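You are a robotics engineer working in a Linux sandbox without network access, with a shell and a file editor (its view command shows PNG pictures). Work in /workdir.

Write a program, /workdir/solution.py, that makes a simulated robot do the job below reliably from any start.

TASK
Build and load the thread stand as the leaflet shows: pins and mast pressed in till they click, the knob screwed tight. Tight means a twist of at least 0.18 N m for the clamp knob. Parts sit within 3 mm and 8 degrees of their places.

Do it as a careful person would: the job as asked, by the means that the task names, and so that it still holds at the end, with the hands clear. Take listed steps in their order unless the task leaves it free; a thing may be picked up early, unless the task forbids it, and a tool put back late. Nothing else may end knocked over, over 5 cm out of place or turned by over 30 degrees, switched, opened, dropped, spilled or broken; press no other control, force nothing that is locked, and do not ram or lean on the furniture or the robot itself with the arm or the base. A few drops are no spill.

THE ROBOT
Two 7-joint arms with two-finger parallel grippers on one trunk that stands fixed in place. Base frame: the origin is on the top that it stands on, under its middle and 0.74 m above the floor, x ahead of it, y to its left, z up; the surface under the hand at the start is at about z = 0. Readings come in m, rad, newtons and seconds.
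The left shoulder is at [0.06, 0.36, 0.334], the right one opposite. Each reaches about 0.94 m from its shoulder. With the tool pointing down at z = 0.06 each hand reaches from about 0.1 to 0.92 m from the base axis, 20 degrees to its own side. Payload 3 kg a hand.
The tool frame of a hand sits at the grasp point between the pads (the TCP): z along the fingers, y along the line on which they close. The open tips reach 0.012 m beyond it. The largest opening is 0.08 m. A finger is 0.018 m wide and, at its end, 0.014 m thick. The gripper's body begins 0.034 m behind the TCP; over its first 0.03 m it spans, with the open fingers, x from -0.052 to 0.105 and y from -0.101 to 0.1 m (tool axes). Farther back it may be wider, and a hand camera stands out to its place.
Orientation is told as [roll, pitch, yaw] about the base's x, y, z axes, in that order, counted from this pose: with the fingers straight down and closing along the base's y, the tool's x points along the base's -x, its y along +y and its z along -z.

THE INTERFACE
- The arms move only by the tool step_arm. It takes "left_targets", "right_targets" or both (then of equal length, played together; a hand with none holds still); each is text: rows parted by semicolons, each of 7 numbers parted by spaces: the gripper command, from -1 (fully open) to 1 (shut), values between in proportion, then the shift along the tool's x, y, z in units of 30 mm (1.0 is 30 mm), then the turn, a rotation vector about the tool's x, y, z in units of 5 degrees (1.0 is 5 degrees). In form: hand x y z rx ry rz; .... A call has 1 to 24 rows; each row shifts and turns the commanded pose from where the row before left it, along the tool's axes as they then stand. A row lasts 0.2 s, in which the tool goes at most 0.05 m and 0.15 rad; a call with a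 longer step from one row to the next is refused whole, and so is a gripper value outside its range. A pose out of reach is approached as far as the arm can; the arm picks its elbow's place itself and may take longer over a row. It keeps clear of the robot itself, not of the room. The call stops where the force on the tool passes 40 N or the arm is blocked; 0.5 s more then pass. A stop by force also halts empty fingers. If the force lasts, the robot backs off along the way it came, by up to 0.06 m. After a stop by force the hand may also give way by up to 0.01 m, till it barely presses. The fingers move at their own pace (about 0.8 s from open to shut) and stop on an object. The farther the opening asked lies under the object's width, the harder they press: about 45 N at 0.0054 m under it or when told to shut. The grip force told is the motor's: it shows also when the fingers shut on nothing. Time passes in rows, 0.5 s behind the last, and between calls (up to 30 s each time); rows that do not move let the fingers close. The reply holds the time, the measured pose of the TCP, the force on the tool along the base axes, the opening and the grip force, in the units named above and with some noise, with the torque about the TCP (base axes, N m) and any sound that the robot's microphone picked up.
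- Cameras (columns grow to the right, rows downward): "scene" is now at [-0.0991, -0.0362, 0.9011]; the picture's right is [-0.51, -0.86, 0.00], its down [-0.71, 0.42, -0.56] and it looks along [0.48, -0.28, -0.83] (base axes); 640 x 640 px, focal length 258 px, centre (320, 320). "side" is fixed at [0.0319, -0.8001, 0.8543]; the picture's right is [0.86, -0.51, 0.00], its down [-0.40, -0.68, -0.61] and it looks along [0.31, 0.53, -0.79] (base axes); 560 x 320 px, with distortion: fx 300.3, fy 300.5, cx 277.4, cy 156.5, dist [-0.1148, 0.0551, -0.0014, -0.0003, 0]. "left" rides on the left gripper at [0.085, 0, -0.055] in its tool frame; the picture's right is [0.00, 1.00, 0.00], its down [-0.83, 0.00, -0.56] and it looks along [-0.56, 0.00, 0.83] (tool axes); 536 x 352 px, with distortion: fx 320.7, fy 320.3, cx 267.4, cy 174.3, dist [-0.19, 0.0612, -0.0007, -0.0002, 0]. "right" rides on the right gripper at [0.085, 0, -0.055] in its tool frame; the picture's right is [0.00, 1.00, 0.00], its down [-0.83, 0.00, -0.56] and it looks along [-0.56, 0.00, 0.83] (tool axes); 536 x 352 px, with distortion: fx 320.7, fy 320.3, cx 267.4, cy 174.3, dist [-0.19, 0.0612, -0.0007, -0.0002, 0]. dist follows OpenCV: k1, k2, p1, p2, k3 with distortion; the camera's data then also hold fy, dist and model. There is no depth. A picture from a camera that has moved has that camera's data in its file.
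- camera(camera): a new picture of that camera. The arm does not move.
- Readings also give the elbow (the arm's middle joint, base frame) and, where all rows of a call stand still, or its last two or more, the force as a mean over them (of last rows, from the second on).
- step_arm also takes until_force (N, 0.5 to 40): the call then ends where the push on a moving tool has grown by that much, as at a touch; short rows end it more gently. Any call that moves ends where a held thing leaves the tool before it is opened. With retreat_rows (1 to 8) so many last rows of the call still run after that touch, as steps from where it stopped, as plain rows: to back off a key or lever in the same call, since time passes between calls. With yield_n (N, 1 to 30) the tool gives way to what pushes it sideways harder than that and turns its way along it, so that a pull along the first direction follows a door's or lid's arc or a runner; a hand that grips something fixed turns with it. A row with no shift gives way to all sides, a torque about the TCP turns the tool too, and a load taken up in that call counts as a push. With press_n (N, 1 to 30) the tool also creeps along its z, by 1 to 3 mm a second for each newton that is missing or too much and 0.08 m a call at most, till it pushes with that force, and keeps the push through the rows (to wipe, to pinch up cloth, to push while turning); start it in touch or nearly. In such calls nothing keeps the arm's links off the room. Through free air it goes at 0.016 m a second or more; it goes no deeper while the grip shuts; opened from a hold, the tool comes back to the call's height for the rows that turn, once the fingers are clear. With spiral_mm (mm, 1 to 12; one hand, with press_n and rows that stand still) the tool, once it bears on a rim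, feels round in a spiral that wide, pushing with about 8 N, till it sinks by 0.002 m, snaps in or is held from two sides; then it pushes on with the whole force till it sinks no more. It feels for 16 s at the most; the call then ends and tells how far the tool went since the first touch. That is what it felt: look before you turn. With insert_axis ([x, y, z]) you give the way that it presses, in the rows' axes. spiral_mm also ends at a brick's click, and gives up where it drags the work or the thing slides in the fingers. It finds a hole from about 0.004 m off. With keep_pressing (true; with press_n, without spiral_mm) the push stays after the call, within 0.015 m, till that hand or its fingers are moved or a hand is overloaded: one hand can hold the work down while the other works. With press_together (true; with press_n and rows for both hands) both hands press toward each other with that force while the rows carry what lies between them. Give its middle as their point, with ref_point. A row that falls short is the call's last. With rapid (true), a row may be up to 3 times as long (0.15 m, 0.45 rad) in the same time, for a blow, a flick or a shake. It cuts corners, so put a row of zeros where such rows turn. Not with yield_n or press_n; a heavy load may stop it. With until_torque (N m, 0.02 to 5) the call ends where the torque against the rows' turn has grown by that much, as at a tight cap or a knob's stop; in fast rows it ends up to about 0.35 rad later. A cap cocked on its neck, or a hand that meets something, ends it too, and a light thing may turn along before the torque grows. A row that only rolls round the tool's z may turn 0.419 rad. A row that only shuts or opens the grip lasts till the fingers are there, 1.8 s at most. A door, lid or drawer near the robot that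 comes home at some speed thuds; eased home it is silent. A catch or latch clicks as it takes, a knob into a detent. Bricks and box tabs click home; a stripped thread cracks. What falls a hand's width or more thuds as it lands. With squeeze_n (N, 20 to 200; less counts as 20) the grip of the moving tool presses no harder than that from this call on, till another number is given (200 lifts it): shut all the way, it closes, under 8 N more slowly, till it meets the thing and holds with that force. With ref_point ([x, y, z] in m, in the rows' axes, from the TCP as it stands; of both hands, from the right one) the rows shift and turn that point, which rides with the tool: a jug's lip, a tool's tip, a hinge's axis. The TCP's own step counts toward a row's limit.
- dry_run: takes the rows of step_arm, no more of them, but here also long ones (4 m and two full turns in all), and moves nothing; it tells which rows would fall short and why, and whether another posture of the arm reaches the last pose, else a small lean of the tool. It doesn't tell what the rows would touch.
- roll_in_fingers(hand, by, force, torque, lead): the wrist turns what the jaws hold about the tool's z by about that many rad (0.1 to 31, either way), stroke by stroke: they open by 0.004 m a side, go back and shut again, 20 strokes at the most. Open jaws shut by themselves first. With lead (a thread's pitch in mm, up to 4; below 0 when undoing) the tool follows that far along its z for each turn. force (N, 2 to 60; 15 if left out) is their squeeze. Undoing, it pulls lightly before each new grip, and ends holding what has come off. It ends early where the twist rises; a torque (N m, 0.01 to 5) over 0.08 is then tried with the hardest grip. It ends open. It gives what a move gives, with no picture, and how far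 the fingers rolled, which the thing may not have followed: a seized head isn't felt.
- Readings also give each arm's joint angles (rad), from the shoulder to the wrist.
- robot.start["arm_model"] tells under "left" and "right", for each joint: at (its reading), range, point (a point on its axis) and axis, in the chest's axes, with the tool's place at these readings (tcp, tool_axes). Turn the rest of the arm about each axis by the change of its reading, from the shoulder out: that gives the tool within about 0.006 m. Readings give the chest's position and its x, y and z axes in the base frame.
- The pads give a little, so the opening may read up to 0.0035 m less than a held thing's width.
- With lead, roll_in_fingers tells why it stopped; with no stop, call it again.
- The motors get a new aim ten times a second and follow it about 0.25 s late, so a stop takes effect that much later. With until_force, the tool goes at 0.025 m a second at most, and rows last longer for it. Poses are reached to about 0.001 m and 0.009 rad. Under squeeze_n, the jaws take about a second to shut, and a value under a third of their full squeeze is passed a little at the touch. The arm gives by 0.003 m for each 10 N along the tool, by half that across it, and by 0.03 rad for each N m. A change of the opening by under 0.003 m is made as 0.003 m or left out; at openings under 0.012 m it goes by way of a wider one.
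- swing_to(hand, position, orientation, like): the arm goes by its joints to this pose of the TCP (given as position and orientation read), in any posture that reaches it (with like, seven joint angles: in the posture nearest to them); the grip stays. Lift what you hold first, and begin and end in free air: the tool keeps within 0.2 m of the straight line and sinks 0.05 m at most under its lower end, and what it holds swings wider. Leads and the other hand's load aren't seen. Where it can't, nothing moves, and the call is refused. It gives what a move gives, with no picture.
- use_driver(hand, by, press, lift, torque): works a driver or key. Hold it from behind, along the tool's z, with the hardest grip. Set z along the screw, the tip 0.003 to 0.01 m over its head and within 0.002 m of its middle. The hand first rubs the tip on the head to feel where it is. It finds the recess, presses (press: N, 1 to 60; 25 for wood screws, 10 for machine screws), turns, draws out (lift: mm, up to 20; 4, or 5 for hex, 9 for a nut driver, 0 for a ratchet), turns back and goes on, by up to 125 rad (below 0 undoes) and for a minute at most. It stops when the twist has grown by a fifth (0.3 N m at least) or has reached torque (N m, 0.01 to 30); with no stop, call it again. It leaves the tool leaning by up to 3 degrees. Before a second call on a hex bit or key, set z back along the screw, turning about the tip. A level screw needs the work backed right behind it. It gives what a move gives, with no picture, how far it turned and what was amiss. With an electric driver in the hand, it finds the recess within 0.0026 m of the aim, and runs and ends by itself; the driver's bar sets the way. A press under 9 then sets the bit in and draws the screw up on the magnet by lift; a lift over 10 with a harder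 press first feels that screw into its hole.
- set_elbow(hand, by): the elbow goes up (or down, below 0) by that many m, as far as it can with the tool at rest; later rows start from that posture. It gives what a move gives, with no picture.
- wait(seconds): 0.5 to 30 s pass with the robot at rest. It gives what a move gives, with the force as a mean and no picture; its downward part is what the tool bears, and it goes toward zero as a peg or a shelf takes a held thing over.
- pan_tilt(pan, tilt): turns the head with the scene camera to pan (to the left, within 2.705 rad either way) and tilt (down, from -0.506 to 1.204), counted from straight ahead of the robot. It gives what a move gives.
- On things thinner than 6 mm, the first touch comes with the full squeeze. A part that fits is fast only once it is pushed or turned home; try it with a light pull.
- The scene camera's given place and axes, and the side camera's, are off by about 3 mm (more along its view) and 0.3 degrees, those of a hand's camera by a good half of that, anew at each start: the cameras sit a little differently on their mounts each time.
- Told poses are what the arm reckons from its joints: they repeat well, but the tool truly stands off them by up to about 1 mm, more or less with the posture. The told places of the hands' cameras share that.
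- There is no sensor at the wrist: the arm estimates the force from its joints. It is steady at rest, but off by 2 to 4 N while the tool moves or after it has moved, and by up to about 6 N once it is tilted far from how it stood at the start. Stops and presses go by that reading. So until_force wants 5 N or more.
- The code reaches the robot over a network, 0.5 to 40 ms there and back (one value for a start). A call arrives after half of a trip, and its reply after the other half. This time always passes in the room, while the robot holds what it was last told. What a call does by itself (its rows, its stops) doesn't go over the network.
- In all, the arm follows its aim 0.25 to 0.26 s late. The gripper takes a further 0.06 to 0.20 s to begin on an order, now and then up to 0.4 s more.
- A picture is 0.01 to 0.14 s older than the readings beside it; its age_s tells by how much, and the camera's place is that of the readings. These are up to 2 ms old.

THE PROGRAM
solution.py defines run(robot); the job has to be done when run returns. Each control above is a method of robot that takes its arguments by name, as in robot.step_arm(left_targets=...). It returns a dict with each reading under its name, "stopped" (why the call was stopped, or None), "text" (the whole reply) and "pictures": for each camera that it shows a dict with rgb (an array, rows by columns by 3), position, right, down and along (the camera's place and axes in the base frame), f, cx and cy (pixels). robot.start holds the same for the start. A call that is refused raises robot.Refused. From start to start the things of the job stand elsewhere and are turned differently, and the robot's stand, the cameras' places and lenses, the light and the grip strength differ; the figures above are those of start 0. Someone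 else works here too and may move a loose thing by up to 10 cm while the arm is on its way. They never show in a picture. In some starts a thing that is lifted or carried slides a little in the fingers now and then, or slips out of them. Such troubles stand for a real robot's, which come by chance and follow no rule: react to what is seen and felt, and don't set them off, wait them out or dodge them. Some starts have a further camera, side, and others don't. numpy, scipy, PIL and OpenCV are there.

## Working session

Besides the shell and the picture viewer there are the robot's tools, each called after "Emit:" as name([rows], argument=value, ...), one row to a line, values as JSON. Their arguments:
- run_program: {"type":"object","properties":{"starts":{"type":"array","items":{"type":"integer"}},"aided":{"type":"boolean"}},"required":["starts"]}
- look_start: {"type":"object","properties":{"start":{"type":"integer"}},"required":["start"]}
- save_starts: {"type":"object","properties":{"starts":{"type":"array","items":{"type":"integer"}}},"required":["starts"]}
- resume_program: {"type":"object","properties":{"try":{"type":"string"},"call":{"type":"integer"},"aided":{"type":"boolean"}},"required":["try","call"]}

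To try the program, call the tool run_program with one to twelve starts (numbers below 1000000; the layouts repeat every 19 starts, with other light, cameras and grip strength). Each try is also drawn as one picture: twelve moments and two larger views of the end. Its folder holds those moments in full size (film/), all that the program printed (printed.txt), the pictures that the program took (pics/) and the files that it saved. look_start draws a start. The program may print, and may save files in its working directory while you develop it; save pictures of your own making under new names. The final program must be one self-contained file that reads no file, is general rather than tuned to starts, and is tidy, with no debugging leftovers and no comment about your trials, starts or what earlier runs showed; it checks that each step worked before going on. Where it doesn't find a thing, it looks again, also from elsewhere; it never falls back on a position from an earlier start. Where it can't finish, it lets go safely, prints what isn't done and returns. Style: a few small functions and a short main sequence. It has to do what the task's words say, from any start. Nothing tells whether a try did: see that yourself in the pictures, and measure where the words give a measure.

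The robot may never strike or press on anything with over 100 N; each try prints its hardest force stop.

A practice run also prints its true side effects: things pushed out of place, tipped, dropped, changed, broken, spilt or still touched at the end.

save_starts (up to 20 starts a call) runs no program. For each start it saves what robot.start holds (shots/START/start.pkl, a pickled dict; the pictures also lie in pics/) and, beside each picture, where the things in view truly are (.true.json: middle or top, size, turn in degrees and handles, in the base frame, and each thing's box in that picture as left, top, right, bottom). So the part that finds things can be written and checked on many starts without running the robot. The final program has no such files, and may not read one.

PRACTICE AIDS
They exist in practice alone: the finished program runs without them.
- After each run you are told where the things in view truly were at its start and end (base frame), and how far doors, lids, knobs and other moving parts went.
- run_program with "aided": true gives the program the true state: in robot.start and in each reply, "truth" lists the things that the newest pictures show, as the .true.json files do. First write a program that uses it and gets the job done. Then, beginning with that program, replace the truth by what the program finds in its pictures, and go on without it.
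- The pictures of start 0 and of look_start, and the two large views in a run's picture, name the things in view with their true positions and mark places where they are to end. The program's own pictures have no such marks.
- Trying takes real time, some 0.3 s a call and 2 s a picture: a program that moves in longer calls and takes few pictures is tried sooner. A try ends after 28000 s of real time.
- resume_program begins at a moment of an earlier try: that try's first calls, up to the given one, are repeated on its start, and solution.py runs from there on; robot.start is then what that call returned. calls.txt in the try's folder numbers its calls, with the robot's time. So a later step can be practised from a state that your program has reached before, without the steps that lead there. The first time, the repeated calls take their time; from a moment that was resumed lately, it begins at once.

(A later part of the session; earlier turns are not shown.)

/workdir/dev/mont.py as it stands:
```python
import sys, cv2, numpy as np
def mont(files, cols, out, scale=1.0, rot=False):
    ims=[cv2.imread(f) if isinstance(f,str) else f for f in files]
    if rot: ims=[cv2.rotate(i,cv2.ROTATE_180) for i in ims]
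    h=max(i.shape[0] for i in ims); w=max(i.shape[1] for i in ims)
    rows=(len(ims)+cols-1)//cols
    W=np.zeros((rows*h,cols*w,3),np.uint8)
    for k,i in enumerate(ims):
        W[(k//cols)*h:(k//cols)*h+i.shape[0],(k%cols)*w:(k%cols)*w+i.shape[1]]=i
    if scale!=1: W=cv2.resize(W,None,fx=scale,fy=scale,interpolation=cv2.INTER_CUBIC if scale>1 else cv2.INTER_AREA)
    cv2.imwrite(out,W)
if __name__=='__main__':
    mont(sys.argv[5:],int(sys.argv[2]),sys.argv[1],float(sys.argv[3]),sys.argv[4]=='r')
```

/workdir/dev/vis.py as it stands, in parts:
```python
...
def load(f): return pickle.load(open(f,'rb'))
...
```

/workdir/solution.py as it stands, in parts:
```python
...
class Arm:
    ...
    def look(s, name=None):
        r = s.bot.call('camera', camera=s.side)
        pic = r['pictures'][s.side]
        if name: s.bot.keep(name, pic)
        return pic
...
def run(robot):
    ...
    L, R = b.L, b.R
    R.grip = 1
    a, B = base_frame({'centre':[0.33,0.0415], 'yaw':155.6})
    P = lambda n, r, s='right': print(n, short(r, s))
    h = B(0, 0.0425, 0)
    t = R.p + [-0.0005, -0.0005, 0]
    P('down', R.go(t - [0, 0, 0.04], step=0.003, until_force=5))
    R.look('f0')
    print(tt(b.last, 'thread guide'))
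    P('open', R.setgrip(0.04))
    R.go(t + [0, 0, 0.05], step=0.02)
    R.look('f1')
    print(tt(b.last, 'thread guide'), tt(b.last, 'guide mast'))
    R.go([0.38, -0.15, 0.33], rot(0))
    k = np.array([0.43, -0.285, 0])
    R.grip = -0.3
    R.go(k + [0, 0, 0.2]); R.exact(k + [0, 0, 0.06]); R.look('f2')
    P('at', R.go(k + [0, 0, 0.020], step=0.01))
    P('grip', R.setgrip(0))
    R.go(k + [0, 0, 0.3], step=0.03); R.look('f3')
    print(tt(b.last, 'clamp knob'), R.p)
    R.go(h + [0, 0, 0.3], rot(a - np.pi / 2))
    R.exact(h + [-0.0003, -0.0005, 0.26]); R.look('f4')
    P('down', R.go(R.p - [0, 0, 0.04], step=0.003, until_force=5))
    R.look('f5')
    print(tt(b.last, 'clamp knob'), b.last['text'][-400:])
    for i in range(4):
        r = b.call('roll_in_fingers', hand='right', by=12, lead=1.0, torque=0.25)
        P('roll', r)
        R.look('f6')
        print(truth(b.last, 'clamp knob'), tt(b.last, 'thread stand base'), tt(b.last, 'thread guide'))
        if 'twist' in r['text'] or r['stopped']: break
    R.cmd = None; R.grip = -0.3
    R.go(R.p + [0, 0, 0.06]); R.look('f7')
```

View /workdir/v/a.png

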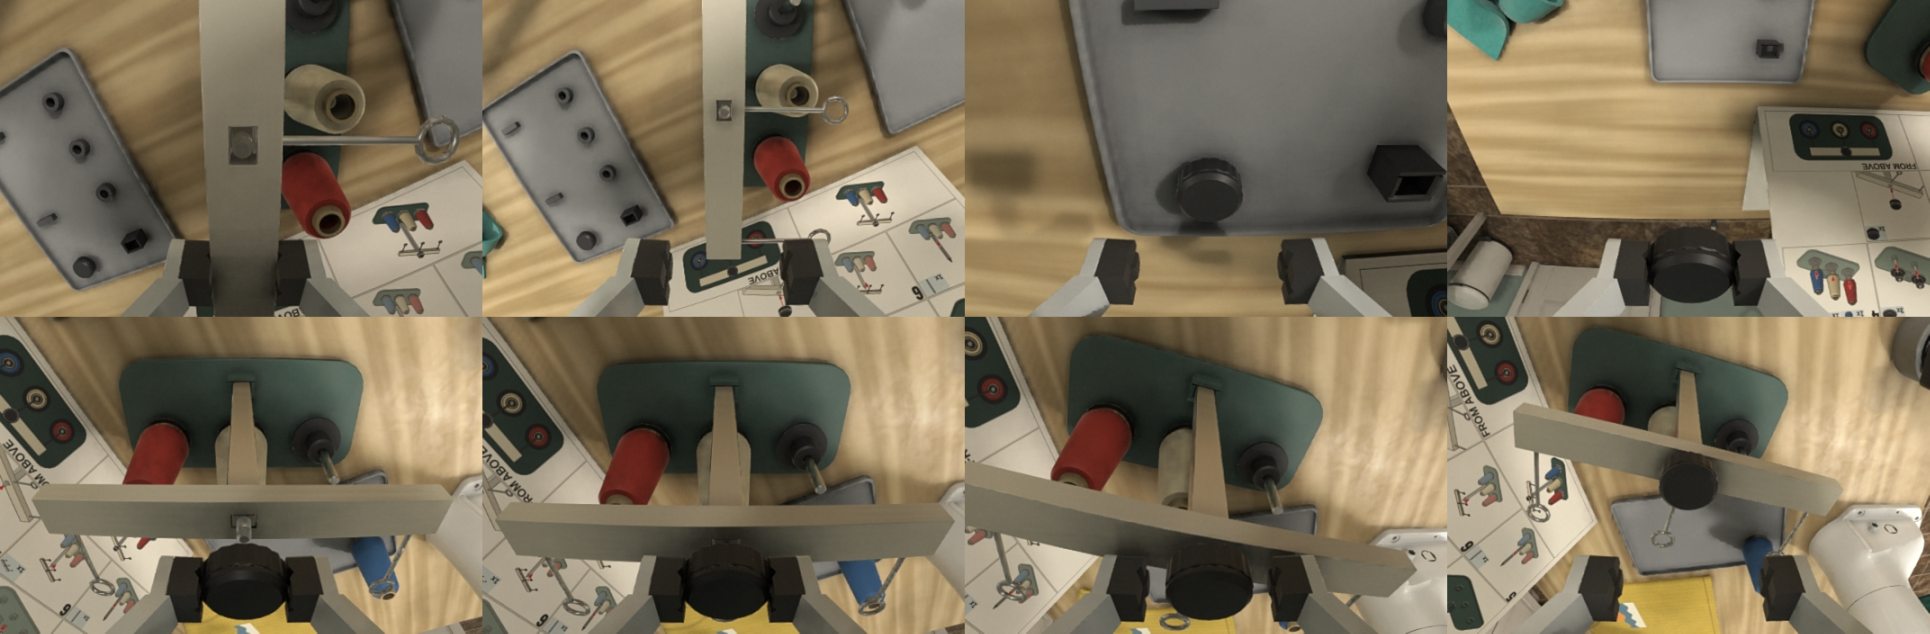

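```bash
cd /workdir
cat > dev/a_geo.py <<'EOF'
import numpy as np
import cv2
from scipy.spatial.transform import Rotation

UP = np.array([0.0, 0.0, 1.0])
DOWN = np.diag([-1.0, 1.0, -1.0])


class Retry(Exception):
    """A step went wrong in a way that a fresh look and another go may cure."""


def turn(vector):
    return Rotation.from_rotvec(vector).as_matrix()


def spin(angle):
    return turn([0, 0, angle])


def wrap(angle):
    return (angle + np.pi) % (2 * np.pi) - np.pi


def pose(p=(0, 0, 0), R=np.eye(3)):
    T = np.eye(4)
    T[:3, :3], T[:3, 3] = R, p
    return T


def inv(T):
    return np.linalg.inv(T)


def apply(T, points):
    return np.asarray(points) @ T[:3, :3].T + T[:3, 3]


def raised(T, by):
    return pose(T[:3, 3] + by * UP, T[:3, :3])


def heading(T):
    return np.arctan2(T[1, 0], T[0, 0])


def gap(A, B):
    """Distance and angle between two poses."""
    return (np.linalg.norm(A[:3, 3] - B[:3, 3]),
            Rotation.from_matrix(A[:3, :3].T @ B[:3, :3]).magnitude())


def aim(yaw, lean=0.0):
    """Tool axes: fingers down, leaning toward the camera's side by `lean`, turned by `yaw`."""
    return spin(yaw) @ turn([0, lean, 0]) @ DOWN


def beads(a, b, radius, pitch=0.01):
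    """A row of balls (x, y, z, radius) from a to b."""
    n = int(np.ceil(np.linalg.norm(np.subtract(b, a)) / pitch)) + 1
    return np.c_[np.linspace(a, b, n), np.linspace(*np.broadcast_to(radius, 2), n)]


def bead_ring(radius, z, size):
    a = np.arange(16) * np.pi / 8
    return np.c_[radius * np.cos(a), radius * np.sin(a), np.full(16, z), np.full(16, size)]


def bead_frame(hx, hy, z, size):
    c = [(hx, hy, z), (-hx, hy, z), (-hx, -hy, z), (hx, -hy, z)]
    return np.vstack([beads(c[i - 1], c[i], size, 0.008) for i in range(4)])


def moved(T, balls):
    return np.c_[apply(T, balls[:, :3]), balls[:, 3]]


PITCH, PIN_Y, MAST_Y = 0.085, -0.021, 0.0425
BALLS = {
    'pin': beads((0, 0, 0.005), (0, 0, 0.087), 0.0055, 0.006),
    'holder': np.vstack([bead_ring(0.024, 0.002, 0.004), bead_ring(0.009, 0.024, 0.006), [[0, 0, 0.014, 0.015]]]),
    'cone': np.vstack([beads((0, 0, 0.027), (0, 0, 0.074), (0.027, 0.022)), bead_ring(0.02, 0.008, 0.008),
                       bead_ring(0.010, 0.092, 0.004)]),
    'mast': np.vstack([beads((0, 0, 0.009), (0, 0, 0.2), 0.009), beads((0, 0, 0.2), (0, 0, 0.219), 0.004)]),
    'guide': np.vstack([beads((-0.09, y, 0.006), (0.09, y, 0.006), 0.006) for y in (-0.005, 0.005)]
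                       + [beads((x, -0.012, 0.006), (x, -0.064, 0.006), (0.002, 0.006)) for x in (-PITCH, 0, PITCH)]),
    'knob': bead_ring(0.007, 0.009, 0.009),
    'tray': bead_frame(0.137, 0.092, 0.008, 0.004),
    'base': np.vstack([bead_frame(0.128, 0.06, 0.006, 0.006), [[0, MAST_Y, 0.024, 0.018]],
                       [[x, PIN_Y, 0.012, 0.014] for x in (-PITCH, 0, PITCH)]]),
    'leaflet': np.vstack([beads((0.015, y, 0), (0.208, y, 0.262), 0.016, 0.025) for y in np.linspace(-0.2, 0.2, 17)]),
}
EOF
cat > dev/b_arm.py <<'EOF'


# ---------------------------------------------------------------- arms

HAND = np.array([  # boxes in the tool frame: x from, x to, y from, y to, z from, z to
    [-0.023, 0.023, -0.102, 0.102, -0.060, -0.034], [-0.032, 0.032, -0.104, 0.104, -0.160, -0.055],
    [-0.053, -0.03, -0.020, 0.020, -0.085, -0.045], [0.078, 0.116, -0.018, 0.018, -0.088, -0.048],
    [0.030, 0.085, -0.010, 0.010, -0.105, -0.068], [-0.05, 0.05, -0.05, 0.05, -0.300, -0.105]])
CAMERA_AT, CAMERA_ALONG = np.array([0.085, 0, -0.055]), np.array([-0.5628, 0, 0.8266])
WRIST = 0.21


def clearance(poses, opening, balls, load=None):
    """Least distance from the hand, and the balls of its load, to the room's balls."""
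    h = opening / 2
    fingers = np.array([[-0.009, 0.009, h, h + 0.014, -0.012, 0.012],
                        [-0.011, 0.011, h + 0.003, h + 0.027, -0.036, -0.012]])
    boxes = np.vstack([HAND, fingers, fingers[:, [0, 1, 3, 2, 4, 5]] * [1, 1, -1, -1, 1, 1]])
    middle, half = (boxes[:, 1::2] + boxes[:, ::2]) / 2, (boxes[:, 1::2] - boxes[:, ::2]) / 2
    least = 1.0
    for T in poses:
        near = balls[np.linalg.norm(balls[:, :3] - T[:3, 3], axis=1) < 0.36]
        local = (near[:, :3] - T[:3, 3]) @ T[:3, :3]
        apart = np.linalg.norm(np.maximum(np.abs(local[:, None] - middle) - half, 0), axis=2) - near[:, 3:]
        lowest = apply(T, middle)[:, 2] - half @ np.abs(T[2, :3])
        least = min(least, apart.min(initial=1), lowest[:len(HAND)].min() - 0.005)
        if load is not None:
            apart = np.linalg.norm(local[:, None] - load[:, :3], axis=2) - near[:, 3:] - load[:, 3]
            least = min(least, apart.min(initial=1))
    return least


class Arm:
    def __init__(self, robot, readings, side):
        self.robot, self.readings, self.side = robot, readings, side
        self.sign = 1 if side == 'left' else -1
        model = robot.start['arm_model'][side]
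        self.shoulder = np.add(robot.start['chest position'], model['point'][0])
        self.opening = 0.08
        self.command = self.pose

    def call(self, control, **arguments):
        reply = getattr(self.robot, control)(**arguments)
        self.readings.update(reply)
        log_call(self, control, arguments, reply)  # DEV
        return reply

    @property
    def pose(self):
        angles = self.readings[self.side + '_orientation']
        return pose(self.readings[self.side + '_position'], Rotation.from_euler('xyz', angles).as_matrix() @ DOWN)

    @property
    def width(self):
        return self.readings[self.side + '_gripper_width']

    def polar(self, T):
        """A pose as the arm feels it: the wrist's bearing and radius, height, twist and tilt."""
        wrist = apply(T, [0, 0, -WRIST]) - self.shoulder
        bearing = np.arctan2(wrist[1], wrist[0])
        _, _, z, w = Rotation.from_matrix(T[:3, :3] @ DOWN).as_quat()
        yaw = 2 * np.arctan2(z, w)
        tilt = Rotation.from_matrix(spin(-yaw) @ T[:3, :3] @ DOWN).as_rotvec()
        twist = wrap(yaw - bearing + self.sign * np.pi / 4)
        return np.array([bearing, np.hypot(*wrist[:2]), T[2, 3], twist, tilt[0], tilt[1]])

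    def from_polar(self, v):
        R = spin(v[3] + v[0] - self.sign * np.pi / 4) @ turn([v[4], v[5], 0]) @ DOWN
        xy = self.shoulder[:2] + v[1] * np.array([np.cos(v[0]), np.sin(v[0])]) + WRIST * R[:2, 2]
        return pose([*xy, v[2]], R)

    def strain(self, T):
        """0 for an easy pose, 1 or more for one at the limits of the arm."""
        _, radius, _, twist, tx, ty = self.polar(T)
        span = np.linalg.norm(apply(T, [0, 0, -WRIST]) - self.shoulder)
        return max(0, (0.33 - radius) / 0.048, (span - 0.68) / 0.11, (abs(twist) - 1.9) / 0.85,
                   (np.hypot(tx, ty) - 0.65) / 0.4)

    def arc(self, A, B):
        """Poses from A to B round the shoulder, the wrist twisting the way that it can."""
        a, b = self.polar(A), self.polar(B)
        n = int(max(gap(A, B)[0] / 0.06, np.abs(b - a)[3:].max() / 0.25)) + 1
        return [self.from_polar(v) for v in np.linspace(a, b, n + 1)[1:]]

    def rows(self, way, step=0.045, angle=0.14):
        grip = np.clip(1 - self.opening / 0.04, -1, 1)
        rows, A = [], self.command
        for B in way:
            shift, vector = B[:3, 3] - A[:3, 3], Rotation.from_matrix(A[:3, :3].T @ B[:3, :3]).as_rotvec()
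            n = int(max(np.linalg.norm(shift) / step, np.linalg.norm(vector) / angle)) + 1
            for i in range(n):
                R = A[:3, :3] @ turn(vector * i / n)
                rows.append(' '.join('%.5f' % v for v in (grip, *shift @ R / n / 0.03, *np.degrees(vector) / n / 5)))
            A = B
        return rows

    def reaches(self, way):
        way = way if len(way) <= 24 else [way[int(i)] for i in np.linspace(0, len(way) - 1, 24)]
        try:
            reply = self.robot.dry_run(**{self.side + '_targets': ';'.join(self.rows(way, 2.0, 3.2))})
        except self.robot.Refused as e:
            note('refused', e)  # DEV
            return False
        note('dry', self.side, reply['text'][:150]) if 'short' in reply['text'] else 0  # DEV
        return 'short' not in reply['text']

    def follow(self, way, step=0.045, **options):
        """Moves through the poses; returns the last reply, which tells of any stop."""
        rows = self.rows(way, step)
        for i in range(0, len(rows), 24):
            reply = self.call('step_arm', **{self.side + '_targets': ';'.join(rows[i:i + 24])}, **options)
            if reply['stopped']:
                break
        astray = gap(self.pose, way[-1])[0] > 0.006
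        self.command = self.pose if reply['stopped'] or astray or 'press_n' in options else way[-1]
        return reply

    def move(self, way, step=0.045):
        reply = self.follow(way, step)
        distance, angle = gap(self.pose, way[-1])
        if reply['stopped'] or distance > 0.02 or angle > 0.1:
            raise Retry('the %s arm did not get there (%s)' % (self.side, reply['stopped'] or 'out of reach'))

    def settle(self, T, step=0.02):
        """Goes straight to a near pose and takes out what error remains."""
        self.move([T], step)
        for _ in range(3):
            if np.all(np.less(gap(self.pose, T), (0.0007, 0.008))):
                return
            self.call('wait', seconds=0.5)
            if not np.all(np.less(gap(self.pose, T), (0.0007, 0.008))):
                self.command = self.pose
                self.move([T], step)

    def grip(self, opening, **options):
        self.opening = opening
        return self.follow([self.command], **options)

    def press(self, force, **options):
        return self.follow([self.command] * 5, press_n=force, insert_axis=list(-self.command[2, :3]), **options)

    def route(self, A, B, balls, opening, load=None):
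        """Up, over and down from A to B, no higher than the things between them ask."""
        for z in np.arange(max(A[2, 3], B[2, 3]), 0.5, 0.02):
            top = raised(A, z - A[2, 3])
            over = self.arc(top, raised(B, z - B[2, 3]))
            if clearance([top] + over, opening, balls, load) > 0.018:
                return [top] * bool(z > A[2, 3]) + over + [B] * bool(z > B[2, 3])
        return None
EOF
cat > dev/z_log.py <<'EOF'


import pickle, json, time as _time
LOG = {'n': 0, 'calls': open('calls_full.txt', 'w'), 't0': _time.time(), 'last': {}}
def note(*a):
    print('[%5.0f]' % LOG['last'].get('time', 0), *[np.round(x, 4).tolist() if isinstance(x, (np.ndarray, float, tuple)) else x for x in a])
def log_call(arm, control, arguments, reply):
    LOG['last'].update(reply)
    s = arm.side
    extra = [l for l in reply['text'].split('\n') if not l.startswith(('left', 'right', 'chest', 'head', 'time', 'taken'))]
    opts = {k: v for k, v in arguments.items() if 'targets' not in k}
    print(reply.get('time'), control, s, opts, reply.get(s + '_position'), reply.get(s + '_orientation'), reply.get(s + '_force'), reply.get(s + '_gripper_width'), reply.get(s + '_gripper_force'), extra, file=LOG['calls'], flush=True)
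    if any('heard' in l or 'held' in l for l in extra): note(control, extra)
def keep(tag, pic, **more):
    LOG['n'] += 1
    pic = dict(pic); pic['rgb'] = cv2.imencode('.png', pic['rgb'])[1]
    pickle.dump(dict(pic=pic, truth=LOG['last'].get('truth'), time=LOG['last'].get('time'), **more), open('k%03d_%s.pkl' % (LOG['n'], tag), 'wb'))
EOF
df -h /workdir | tail -1; du -sh runs
```

```text
/dev/vda        252G  1.6G   80G   2% /
117M	runs
```

```bash
cd /workdir; cat > dev/d_plan.py <<'EOF'


# ---------------------------------------------------------------- choosing grasps

GRASP = {  # height of the grasp on the part, opening, width of the part, squeeze, rise to get clear of its seat
    'pin': (0.076, 0.032, 0.010, 200, 0.03), 'holder': (0.022, 0.046, 0.0285, 200, 0.095),
    'cone': (0.074, 0.072, 0.044, 20, 0.09), 'mast': (0.190, 0.040, 0.013, 200, 0.04),
    'guide': (0.013, 0.044, 0.022, 200, 0.035), 'knob': (0.016, 0.050, 0.0295, 200, 0.022)}
ROUND = np.arange(24) * np.pi / 12


def grasp_families(kind):
    """Tool poses in the part's frame, with a cost; those of one family hold the part alike."""
    at = GRASP[kind][0] * UP
    if kind == 'guide':
        return [(abs(lean - 0.45), [pose(at + [0.042 * np.cos(yaw), 0, 0], aim(yaw, lean))])
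                for yaw in (0, np.pi) for lean in (0, 0.3, 0.45, 0.6, 0.75)]
    if kind == 'mast':
        return [(abs(lean) + side / 3, [pose(at, aim(side + yaw, lean)) for yaw in (0, np.pi)])
                for side in (np.pi / 2, 0) for lean in (0, 0.3, -0.3)]
    leans = (0,) if kind == 'knob' else (0, 0.2, 0.4, 0.6, 0.75, -0.2, -0.4, -0.6)
    return [(abs(lean) + 0.3 * (lean < 0), [pose(at, aim(yaw, lean)) for yaw in ROUND]) for lean in leans]


def stance_cost(arm, T, rise, opening, balls):
    """The cost of coming straight down to T; infinite if the arm can't or the hand would touch something."""
    strain = max(arm.strain(T), arm.strain(raised(T, rise + 0.04)))
    room = clearance([raised(T, z) for z in (0, 0.02, 0.045, 0.08)], opening, balls) if strain < 1 else 0
    return strain ** 2 + max(0, 0.016 - room) * 120 + 0.03 * abs(arm.polar(T)[3]) if room > 0.001 else np.inf


def grasp_options(arms, kind, where, seat, balls):
    """(arm, grasp for picking, grasp for placing), the easiest first."""
    _, opening, _, _, rise = GRASP[kind]
    options = []
    for arm in arms:
        for cost, family in grasp_families(kind):
            picks = np.array([stance_cost(arm, where @ G, 0.05, opening, balls) for G in family])
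            if np.isfinite(picks).any():
                puts = np.array([stance_cost(arm, seat @ G, rise, opening, balls) for G in family])
                j = np.argmin(puts)
                options += [(cost + picks[i] + puts[j], arm, family[i], family[j]) for i in np.argsort(picks)[:4]]
    return [o for o in sorted(options, key=lambda o: o[0]) if np.isfinite(o[0])]
EOF
cat > dev/aided1.py <<'EOF'


NAMES = {'thread stand base': 'base', 'cone holder': 'holder', 'thread guide': 'guide', 'spool pin': 'pin', 'guide mast': 'mast', 'clamp knob': 'knob',
         'red thread cone': 'cone', 'blue thread cone': 'cone', 'cream thread cone': 'cone', 'pin tray': 'tray', 'cone tray': 'tray', 'thread stand leaflet': 'leaflet'}
class Thing:
    def __init__(s, t):
        s.name, s.kind, s.done = t['name'], NAMES[t['name']], False
        s.set(t)
    def set(s, t):
        s.t = t
        c, a = np.array(t['centre']), np.radians(t['yaw'])
        if s.kind == 'guide': s.T = pose(c - 0.006 * UP + spin(a) @ [0, 0.030, 0], spin(a))
        elif s.kind == 'tray': s.T = pose([c[0], c[1], 0], spin(a + np.pi / 2))
        elif s.kind == 'leaflet': s.T = pose([c[0] - 0.0965, c[1], 0], spin(a + np.pi / 2))
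        else: s.T = pose(c - t['size'][2] / 2 * UP, spin(a))
class W:
    def __init__(s, robot):
        s.readings = dict(robot.start); LOG['last'].update(robot.start)
        s.arms = [Arm(robot, s.readings, x) for x in ('left', 'right')]
        s.things = []
        s.sync()
    def sync(s, held=None):
        ts = [t for t in s.readings['truth'] if t['name'] in NAMES]
        for name in NAMES:
            a = [t for t in ts if t['name'] == name]; b = [x for x in s.things if x.name == name]
            while a and b:
                d = [(np.linalg.norm(np.subtract(t['centre'], x.t['centre'])) * (0.01 if x is held and len(a)==len(b) and 0 else 1), i, j) for i, t in enumerate(a) for j, x in enumerate(b)]
                dd, i, j = min(d)
                if b[j] is not held and dd > 0.004: note('MOVED', name, b[j].t['centre'], b[j].t['yaw'], '->', a[i]['centre'], a[i]['yaw'], a[i]['tilt'])
                b.pop(j).set(a.pop(i))
            s.things += [Thing(t) for t in a]
    def balls(s, but=None, arm=None):
        out = [moved(x.T, BALLS[x.kind]) for x in s.things if x is not but]
        out += [beads([*a.shoulder[:2], 0.05], a.shoulder + 0.05 * UP, 0.1, 0.04) for a in s.arms]
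        return np.vstack(out + [beads((-0.02, 0, 0), (-0.02, 0, 0.8), 0.05, 0.04)])
    def look(s, arm, tag, held=None, **more):
        r = arm.call('camera', camera=arm.side)
        s.sync(held)
        keep(tag, r['pictures'][arm.side], tool=arm.pose, width=arm.width, side=arm.side, **more)
    def park(s, arm):
        P = arm.from_polar([arm.sign * 0.8, 0.42, 0.36, arm.sign * np.pi / 4, 0, 0])
        if gap(arm.pose, P)[0] > 0.03:
            top = raised(arm.command, max(0, 0.33 - arm.command[2, 3]))
            arm.opening = 0.08
            arm.move([top] + arm.arc(top, P))
    def go(s, arm, T, but=None, load=None):
        for a in s.arms:
            if a is not arm: s.park(a)
        way = arm.route(arm.command, T, s.balls(but), arm.opening, load)
        if way is None: raise Retry('no route')
        arm.move(way)
def camera_pose(point, distance, yaw, lean):
    R = aim(yaw, lean)
    return pose(point - R @ (CAMERA_AT + distance * CAMERA_ALONG), R)
def seat_of(w, kind, k):
    B = [x for x in w.things if x.kind == 'base'][0].T
    if kind in ('pin', 'holder', 'cone'):
        S = B @ pose([PITCH * (k - 1), PIN_Y, {'pin': 0.012, 'holder': 0.052, 'cone': 0.029}[kind]])
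        if kind == 'holder':
            p = min((x for x in w.things if x.kind == 'pin'), key=lambda x: gap(x.T, S)[0]); S[:2, 3] = p.T[:2, 3]
        return S
    S = B @ pose([0, MAST_Y, {'mast': 0.012, 'guide': 0.212, 'knob': 0.230}[kind]])
    if kind != 'mast':
        m = [x for x in w.things if x.kind == 'mast'][0]; S[:2, 3] = m.T[:2, 3]
    return S
def do(w, kind, k, name=None):
    _, opening, width, squeeze, rise = GRASP[kind]
    S = seat_of(w, kind, k)
    opts = []
    for x in w.things:
        if x.kind == kind and not x.done and (name is None or name in x.name):
            opts += [(*o, x) for o in grasp_options(w.arms, kind, x.T, S, w.balls(x))]
    opts.sort(key=lambda o: o[0])
    for cost, arm, G, H, x in opts[:12]:
        for a in w.arms:
            if a is not arm: w.park(a)
        balls = w.balls(x); load = moved(inv(G), BALLS[kind])
        pick, put = x.T @ G, S @ H
        a = arm.route(arm.command, raised(pick, 0.06), w.balls(), opening); b = arm.route(raised(pick, 0.04), raised(put, rise), balls, width, load)
        if a and b and arm.reaches(a + [pick, raised(pick, 0.04)] + b + [put]): break
    else: raise Retry('no grasp for %s (%d options)' % (kind, len(opts)))
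    note('==', kind, k, arm.side, 'cost', cost, 'pick', arm.polar(pick).round(2), 'put', arm.polar(put).round(2))
    arm.opening = opening
    arm.move(a)
    w.look(arm, 'pre_' + kind)
    if gap(x.T @ G, pick)[0] > 0.005: raise Retry('moved')
    pick = x.T @ G
    arm.settle(raised(pick, 0.03)); arm.move([pick], 0.012)
    arm.grip(0, squeeze_n=squeeze)
    before = x.t
    note('grip', arm.width, w.readings[arm.side + '_gripper_force'])
    r = arm.follow([raised(pick, 0.04)], 0.015)
    def rel(tag):
        w.sync(x); note(tag, 'rel', (inv(arm.pose) @ x.T)[:3, 3] - inv(G)[:3, 3], 'tilt', x.t['tilt'], 'w', arm.width, r['stopped'] or '')
        if r['stopped'] or arm.width < 0.003:
            arm.call('wait', seconds=2); w.look(arm, 'drop_' + kind, x); note('DROP', x.t, 'tool', arm.pose[:3, 3])
            raise SystemExit
    w.look(arm, 'up_' + kind, x, G=G); rel('up')
    r = arm.follow(b); w.look(arm, 'over_' + kind, x, G=H); rel('over')
    S = seat_of(w, kind, k); put = S @ H
    c = np.array(x.t['centre']) - apply(arm.pose @ inv(H), [0, -0.03 * (kind == 'guide'), x.t['size'][2] / 2])
    if np.linalg.norm(c[:2]) > 0.0015: put[:2, 3] -= c[:2]
    arm.settle(raised(put, rise - 0.008))
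    r = arm.follow([raised(put, -0.003 * (kind != 'holder'))], 0.004, until_force=6)
    note('down', arm.pose[2, 3] - put[2, 3])
    if arm.pose[2, 3] - put[2, 3] > {'pin': 0.008, 'mast': 0.005, 'holder': 0.004, 'cone': 0.004, 'guide': 0.013, 'knob': 0.002}[kind]:
        r = arm.press(8, spiral_mm=4); note('spiral', arm.pose[:3, 3] - put[:3, 3])
        if 'snap' not in r['text']: r = arm.follow([raised(arm.pose, put[2, 3] - arm.pose[2, 3] - 0.003 * (kind != 'holder'))], 0.004, until_force=6)
    if kind in ('pin', 'mast') and 'snap' not in r['text']:
        for f in (12, 17, 22, 28):
            if 'snap' in arm.press(f)['text']: break
        note('press', f, arm.pose[:3, 3] - put[:3, 3])
    if kind == 'knob':
        r = arm.call('roll_in_fingers', hand=arm.side, by=6, lead=1.0, torque=0.28); arm.command = arm.pose
    arm.grip(opening)
    arm.move([raised(put, 0.06)], 0.02)
    w.look(arm, 'done_' + kind, x); x.done = True
    note('done', np.round(x.T[:3, 3] - S[:3, 3], 4), x.t['tilt'])
def run(robot):
    w = W(robot)
    for a in w.arms: a.move([raised(a.command, 0.36 - a.command[2, 3])])
    for a in w.arms: w.park(a)
    for arm, ys in zip(w.arms, ((0.30, 0.03), (-0.42, -0.15))):
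        for y in ys:
            T = camera_pose(np.array([0.31, y, 0]), 0.43, 0, 0.595)
            arm.move(arm.arc(arm.command, T)); w.look(arm, 'survey')
        B = [x for x in w.things if x.kind == 'base'][0].T
        v = arm.polar(pose(B[:3, 3] + 0.15 * UP, aim(0))); v[1] = np.clip(v[1], 0.34, 0.66)
        for tw in (-2.1, -0.7, 0.7, 2.1):
            v[3] = tw; w.go(arm, arm.from_polar(v)); w.look(arm, 'calib')
        w.park(arm)
    try:
        for kind, k, name in [('pin', k, None) for k in range(3)] + [('holder', k, None) for k in range(3)] + [('cone', k, n) for k, n in enumerate(('red', 'cream', 'blue'))] + [(n, 0, None) for n in ('mast', 'guide', 'knob')]:
            for attempt in range(2):
                try:
                    do(w, kind, k, name); break
                except Retry as e:
                    note('RETRY', kind, k, e)
                    for a in w.arms: a.command = a.pose
                    if 'moved' not in str(e): break
    except SystemExit: pass
    note('real', _time.time() - LOG['t0'])
EOF
cat dev/a_geo.py dev/b_arm.py dev/d_plan.py dev/z_log.py dev/aided1.py > solution.py
```

```text
(no output)
```

Emit:
run_program(starts=[1], aided=true)

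```text
start 1: the program ran to its end; ended at 478 s after 272 calls; force stops 0; side effects: none; picture: runs/011_start1/film.png
truly, at the start (base frame, m): thread stand base middle [0.317, -0.057, 0.019], turned 144.0 degrees; cone holder middle [0.245, 0.192, 0.019], turned -93.0 degrees; red thread cone middle [0.34, 0.274, 0.052], turned -93.0 degrees; cone holder middle [0.335, 0.187, 0.019], turned -93.0 degrees; cream thread cone middle [0.43, 0.269, 0.052], turned -93.0 degrees; cone holder middle [0.43, 0.195, 0.019], turned 180.0 degrees; blue thread cone middle [0.268, 0.302, 0.052], turned 91.0 degrees; thread guide middle [0.233, -0.344, 0.019], turned 172.0 degrees; spool pin middle [0.242, -0.259, 0.05], turned -92.0 degrees; spool pin middle [0.302, -0.261, 0.05], turned -92.0 degrees; spool pin middle [0.362, -0.263, 0.05], turned -92.0 degrees; guide mast middle [0.432, -0.266, 0.115], turned -92.0 degrees; clamp knob middle [0.438, -0.356, 0.013], turned -92.0 degrees; pin tray middle [0.335, -0.307, 0.013], turned -92.0 degrees; thread stand leaflet middle [0.595, -0.035, 0.133], turned -90.0 degrees; cone tray middle [0.337, 0.231, 0.006], turned -93.0 degrees
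truly, at the end (base frame, m): thread stand base middle [0.316, -0.058, 0.019], turned 144.0 degrees; cone holder middle [0.328, -0.042, 0.039], turned 158.0 degrees; red thread cone middle [0.398, -0.091, 0.077], turned -127.0 degrees; cone holder middle [0.397, -0.092, 0.039], turned -113.0 degrees; cream thread cone middle [0.329, -0.041, 0.077], turned -112.0 degrees; cone holder middle [0.259, 0.009, 0.039], turned 90.0 degrees; blue thread cone middle [0.259, 0.008, 0.077], turned 81.0 degrees; thread guide middle [0.233, -0.344, 0.019], turned 172.0 degrees; spool pin middle [0.397, -0.092, 0.058], turned -52.0 degrees; spool pin middle [0.328, -0.042, 0.058], turned -52.0 degrees; spool pin middle [0.259, 0.009, 0.059], turned 16.0 degrees; guide mast middle [0.291, -0.093, 0.123], turned -36.0 degrees; clamp knob middle [0.291, -0.093, 0.238], turned 25.0 degrees; pin tray middle [0.335, -0.307, 0.013], turned -92.0 degrees; thread stand leaflet middle [0.595, -0.035, 0.133], turned -90.0 degrees; yellow t-shirt middle [0.508, 0.49, 0.002], its own corners (two of the hem, then the upper outer ends) [[0.326, 0.625, 0.002], [0.326, 0.356, 0.005], [0.596, 0.281, 0.003], [0.596, 0.699, 0.003]], the middle of its top edge [0.669, 0.49, 0.002], 100% lying open
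94 
[  210] over rel [0.0003, 0.0004, -0.0005] tilt 0 w 0.0294 
[  215] down -0.0006
[  218] done [0.0, -0.001, -0.028] 0
[  226] == holder 2 left cost 2.0981 pick [-0.5, 0.52, 0.03, 0.5, 0.0, 0.6] put [-1.29, 0.47, 0.07, -0.13, -0.0, 0.6]
[  236] grip 0.029 38.8
[  237] up rel [-0.0002, -0.0001, 0.0] tilt 0 w 0.029 
[  241] over rel [0.0001, -0.0, -0.0002] tilt 0 w 0.029 
[  247] down -0.0002
[  249] done [0.0, 0.0, -0.028] 0
[  258] == cone 0 right cost 0.0206 pick [1.15, 0.69, 0.08, 0.1, 0.0, 0.0] put [0.67, 0.43, 0.1, 0.01, 0.0, 0.0]
[  275] grip 0.0442 17.8
[  276] up rel [-0.0007, 0.0006, -0.0005] tilt 0 w 0.0442 
[  280] over rel [-0.001, 0.0002, -0.0001] tilt 1 w 0.0442 
[  288] down -0.0003
[  290] done [-0.0001, 0.001, -0.0] 0
[  297] == cone 1 left cost 0.0127 pick [-0.24, 0.38, 0.08, -0.07, 0.0, 0.0] put [-0.98, 0.48, 0.1, 0.35, 0.0, 0.0]
[  308] grip 0.0442 18.7
[  310] up rel [0.001, 0.0, -0.0008] tilt 0 w 0.0442 
[  313] over rel [0.0008, -0.0001, -0.0006] tilt 0 w 0.0442 
[  319] down -0.0004
[  322] done [-0.0003, 0.0, -0.0] 0
[  329] == cone 2 right cost 0.0251 pick [1.27, 0.69, 0.08, 0.06, 0.0, 0.0] put [1.07, 0.42, 0.1, 0.13, 0.0, 0.0]
[  344] grip 0.0442 18.6
[  345] up rel [-0.0004, 0.0, 0.0] tilt 0 w 0.0442 
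[  348] over rel [-0.0006, 0.0003, -0.0006] tilt 0 w 0.0442 
[  355] down 0.0202
[  374] spiral [-0.0008, 0.0001, -0.0005]
[  377] done [-0.0016, -0.002, -0.0] 0
[  377] == mast 0 right cost 0.0412 pick [0.25, 0.38, 0.19, 0.5, 0.0, 0.0] put [0.86, 0.35, 0.2, 0.87, 0.0, 0.0]
[  387] grip 0.0099 38.9
[  388] up rel [-0.0004, 0.0011, -0.0004] tilt 0 w 0.0099 
[  390] over rel [-0.0006, 0.0007, -0.0005] tilt 0 w 0.0099 
[  394] down 0.0248
[  413] spiral [-0.004, -0.0014, 0.0003]
[  417] step_arm ['heard: snap']
[  417] press 17 [-0.0019, -0.0011, -0.0007]
[  421] done [-0.001, -0.0016, -0.0] 0
[  421] RETRY guide 0 no grasp for guide (3 options)
[  421] == knob 0 right cost 1.5125 pick [0.01, 0.38, 0.02, -0.83, 0.0, 0.0] put [0.86, 0.35, 0.25, 0.09, 0.0, 0.0]
[  435] grip 0.029 39.6
[  436] up rel [-0.0001, -0.0004, -0.0004] tilt 0 w 0.029 
[  442] over rel [-0.0012, 0.0003, -0.001] tilt 0 w 0.029 
[  446] down 0.0026
[  451] step_arm ['the right tool went since the first touch: [-0.0011, -0.0009, -0.0029]', 'stopped in row 5 (right hand): it sank and bears again, or is held from two sides; the commanded pose is now the measured one']
[  451] spiral [-0.0003, -0.0005, -0.0004]
[  477] done [0.0, 0.0, -0.001] 0
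[  477] real 564.2398
```

```bash
cd /workdir; d=$(ls -d runs/*|tail -1); grep -v "rel\|grip\|snap" $d/printed.txt | cut -c1-200 | head -40
```

```text
[   67] == pin 0 left cost 0.0107 pick [-1.28, 0.65, 0.08, -0.32, 0.0, 0.0] put [-0.93, 0.56, 0.09, 0.04, 0.0, 0.0]
[   92] down 0.0041
[   93] press 12 [0.0006, -0.0007, 0.0001]
[   96] done [-0.0001, -0.001, 0.0] 1
[   96] == pin 1 left cost 0.0148 pick [-1.2, 0.67, 0.08, -0.41, 0.0, 0.0] put [-0.98, 0.48, 0.09, 0.09, 0.0, 0.0]
[  114] down 0.0065
[  117] press 17 [0.0002, -0.0006, -0.0001]
[  120] done [-0.0003, -0.001, 0.0] 1
[  120] == pin 2 left cost 0.4856 pick [-1.16, 0.61, 0.08, -2.02, 0.0, 0.4] put [-1.22, 0.44, 0.09, -0.19, -0.0, 0.4]
[  142] down 0.0112
[  151] spiral [0.0, -0.0029, 0.0005]
[  154] done [-0.0006, -0.002, 0.001] 2
[  154] == holder 0 left cost 1.5783 pick [-0.83, 0.4, 0.03, -0.01, 0.0, 0.6] put [-1.09, 0.63, 0.07, -0.07, -0.0, 0.6]
[  176] down -0.0007
[  178] done [-0.001, 0.001, -0.028] 0
[  187] == holder 1 right cost 1.6528 pick [1.37, 0.48, 0.03, 1.72, -0.0, 0.6] put [1.09, 0.48, 0.07, 0.11, -0.0, 0.6]
[  215] down -0.0006
[  218] done [0.0, -0.001, -0.028] 0
[  226] == holder 2 left cost 2.0981 pick [-0.5, 0.52, 0.03, 0.5, 0.0, 0.6] put [-1.29, 0.47, 0.07, -0.13, -0.0, 0.6]
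[  247] down -0.0002
[  249] done [0.0, 0.0, -0.028] 0
[  258] == cone 0 right cost 0.0206 pick [1.15, 0.69, 0.08, 0.1, 0.0, 0.0] put [0.67, 0.43, 0.1, 0.01, 0.0, 0.0]
[  288] down -0.0003
[  290] done [-0.0001, 0.001, -0.0] 0
[  297] == cone 1 left cost 0.0127 pick [-0.24, 0.38, 0.08, -0.07, 0.0, 0.0] put [-0.98, 0.48, 0.1, 0.35, 0.0, 0.0]
[  319] down -0.0004
[  322] done [-0.0003, 0.0, -0.0] 0
[  329] == cone 2 right cost 0.0251 pick [1.27, 0.69, 0.08, 0.06, 0.0, 0.0] put [1.07, 0.42, 0.1, 0.13, 0.0, 0.0]
[  355] down 0.0202
[  374] spiral [-0.0008, 0.0001, -0.0005]
[  377] done [-0.0016, -0.002, -0.0] 0
[  377] == mast 0 right cost 0.0412 pick [0.25, 0.38, 0.19, 0.5, 0.0, 0.0] put [0.86, 0.35, 0.2, 0.87, 0.0, 0.0]
[  394] down 0.0248
[  413] spiral [-0.004, -0.0014, 0.0003]
[  417] press 17 [-0.0019, -0.0011, -0.0007]
[  421] done [-0.001, -0.0016, -0.0] 0
[  421] RETRY guide 0 no grasp for guide (3 options)
[  421] == knob 0 right cost 1.5125 pick [0.01, 0.38, 0.02, -0.83, 0.0, 0.0] put [0.86, 0.35, 0.25, 0.09, 0.0, 0.0]
[  446] down 0.0026
[  451] step_arm ['the right tool went since the first touch: [-0.0011, -0.0009, -0.0029]', 'stopped in row 5 (right hand): it sank and bears again, or is held from two sides; the commanded pose is no
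```

```bash
cd /workdir; d=$(ls -d runs/*|tail -1); grep "dry\|refused" $d/printed.txt | cut -c1-220 | head
```

```text
(no output)
```

```bash
cd /workdir; python3 - <<'EOF'
s=open('dev/b_arm.py').read()
i=s.index('    def route(')
s=s[:i]+'''    def route(self, A, B, balls, opening, load=None):
        """Up, over and down from A to B, no higher than need be; first outward where the way up is barred."""
        tight = min(0.003, clearance([A], opening, balls, load) - 0.002)
        for out in (0, 0.05, 0.1):
            foot = self.from_polar(self.polar(A) + [0, out, 0, 0, 0, 0])
            for z in np.arange(max(A[2, 3], B[2, 3]), 0.5, 0.02):
                top = raised(foot, z - A[2, 3])
                over = self.arc(top, raised(B, z - B[2, 3]))
                if clearance([top] + over, opening, balls, load) > 0.018:
                    if clearance(self.arc(A, foot) + self.arc(foot, top), opening, balls, load) > tight:
                        return [foot] * (out > 0) + [top] * bool(z > A[2, 3]) + over + [B] * bool(z > B[2, 3])
                    break
        return None
'''
open('dev/b_arm.py','w').write(s)
s=open('dev/aided1.py').read()
s=s.replace("a.shoulder + 0.05 * UP, 0.1, 0.04)","a.shoulder + 0.03 * UP, 0.075, 0.03)")
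open('dev/aided1.py','w').write(s)
EOF
cat > dev/t_plan.py <<'EOF'
import sys, os, pickle, json, glob
os.chdir('/tmp')
src=''.join(open('/workdir/dev/'+f).read() for f in ('a_geo.py','b_arm.py','d_plan.py','z_log.py','aided1.py'))
exec(src)
class Fake: pass
for i in range(19):
    r=Fake(); r.start=pickle.load(open(f'/workdir/shots/{i}/start.pkl','rb'))
    T={}
    for f in glob.glob(f'/workdir/shots/{i}/pics/*.true.json'):
        for t in json.load(open(f))['things']: T[(t['name'],tuple(t['centre']))]=t
    r.start['truth']=list(T.values())
    w=W(r); out=[]
    if sum(x.kind=='tray' for x in w.things)<2: out.append('(tray missing)')
    for kind,k,name in [('pin', k, None) for k in range(3)] + [('holder', k, None) for k in range(3)] + [('cone', k, n) for k, n in enumerate(('red', 'cream', 'blue'))] + [(n, 0, None) for n in ('mast', 'guide', 'knob')]:
        S=seat_of(w,kind,k); opts=[]
        for x in w.things:
            if x.kind == kind and not x.done and (name is None or name in x.name):
                opts += [(*o, x) for o in grasp_options(w.arms, kind, x.T, S, w.balls(x))]
        opts.sort(key=lambda o:o[0]); got=None
        for cost,arm,G,H,x in opts:
            if arm.route(raised(x.T@G,0.04), raised(S@H,GRASP[kind][4]), w.balls(x), GRASP[kind][2], moved(inv(G),BALLS[kind])): got=1; break
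        if not got:
            out.append(f'{kind}:NONE({len(opts)})'); x=[x for x in w.things if x.kind==kind and not x.done and (name is None or name in x.name)][0]
        else: out.append(f'{kind[0]}{arm.side[0].upper()}{cost:.1f}')
        x.done=True; x.T=raised(S,-0.028*(kind=='holder'))
    print(i,' '.join(out),flush=True)
EOF
time python3 dev/t_plan.py
```

```text
0 pR1.0 pR0.8 pR1.0 hL1.5 hL1.6 hL2.2 cL0.0 cL0.0 cL0.1 mR0.7 gR1.0 knob:NONE(0)
1 pL0.0 pL0.0 pL0.5 hL1.6 hR1.7 hL2.0 cR0.0 cL0.0 cR0.0 mR0.0 gR1.9 kR1.8
2 pL0.0 pL0.0 pL0.5 hL1.6 hR1.6 hL1.7 cR0.0 cL0.0 cR0.0 mR0.0 gR0.1 kR1.9
3 pL0.3 pL0.4 pL0.5 hL1.5 hL1.6 hL1.6 cL0.0 cL0.0 cR0.0 mR0.3 guide:NONE(0) knob:NONE(0)
4 pR1.2 pR0.6 pR0.6 hL1.6 hL1.7 hL1.7 cL0.0 cL0.1 cR0.0 mR0.3 gR0.0 kR1.9
5 (tray missing) pL0.0 pL0.0 pL0.4 hR1.5 hL1.6 hR1.9 cR0.3 cL0.0 cR0.1 mL0.0 gL0.8 kR0.3
6 pL0.0 pL0.0 pL0.5 hL1.6 hL1.7 hR1.7 cR0.0 cL0.0 cR0.0 mR0.1 gL2.6 kR1.7
7 pR0.2 pL0.0 pL0.4 hR1.5 hR2.1 hR2.4 cR0.5 cL0.0 cL0.0 mL0.0 gL0.2 kR1.8
8 (tray missing) pL0.0 pL0.0 pL0.4 hL1.5 hL1.6 hR2.9 cR0.3 cL0.0 cR0.1 mL0.0 gL0.1 kR0.3
9 (tray missing) pR0.5 pR0.6 pR0.7 hR1.5 hL1.6 hL1.6 cR0.0 cL0.0 cL0.1 mR1.8 guide:NONE(0) knob:NONE(0)
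10 (tray missing) pL0.0 pL0.0 pL0.5 hR1.5 hL1.6 hL1.6 cR0.0 cL0.0 cR0.3 mR0.0 gL2.6 kR1.8
11 pL0.2 pL0.0 pL0.4 hR1.5 hL1.6 hR1.9 cR0.3 cL0.0 cR0.1 mR0.0 gL2.2 kR1.7
12 pL0.0 pL0.0 pL0.5 hR1.7 hL1.6 hL1.6 cR0.0 cL0.0 cR0.0 mR0.0 gL3.0 kR1.8
13 (tray missing) pR0.1 pL0.0 pL0.4 hR1.5 hL1.6 hL2.3 cL0.6 cL0.0 cR0.8 mR0.0 gL0.1 kR0.3
14 (tray missing) pL0.3 pL0.4 pL0.5 hL1.6 hL1.6 hL1.7 cL0.1 cL0.0 cR0.0 mL0.9 gL0.9 knob:NONE(0)
15 pL0.0 pL0.0 pL0.4 hL1.6 hL1.6 hR2.0 cR0.3 cL0.0 cR0.1 mR0.0 gL2.2 kR1.8
16 pL0.0 pL0.0 pL0.5 hL1.5 hL1.6 hR2.0 cR0.0 cL0.0 cR0.0 mR0.0 gR0.0 kR1.8
17 pL0.0 pL0.0 pL0.4 hL1.6 hL1.6 hL3.0 cL0.5 cL0.0 cR0.5 mR0.0 gL2.2 kR1.8
18 (tray missing) pL0.0 pL0.0 pL0.5 hR1.5 hL1.5 hL1.6 cR0.0 cL0.0 cR0.0 mR0.0 gL2.6 kR1.8
real	2m49.635s
user	2m48.757s
sys	0m0.164s
```

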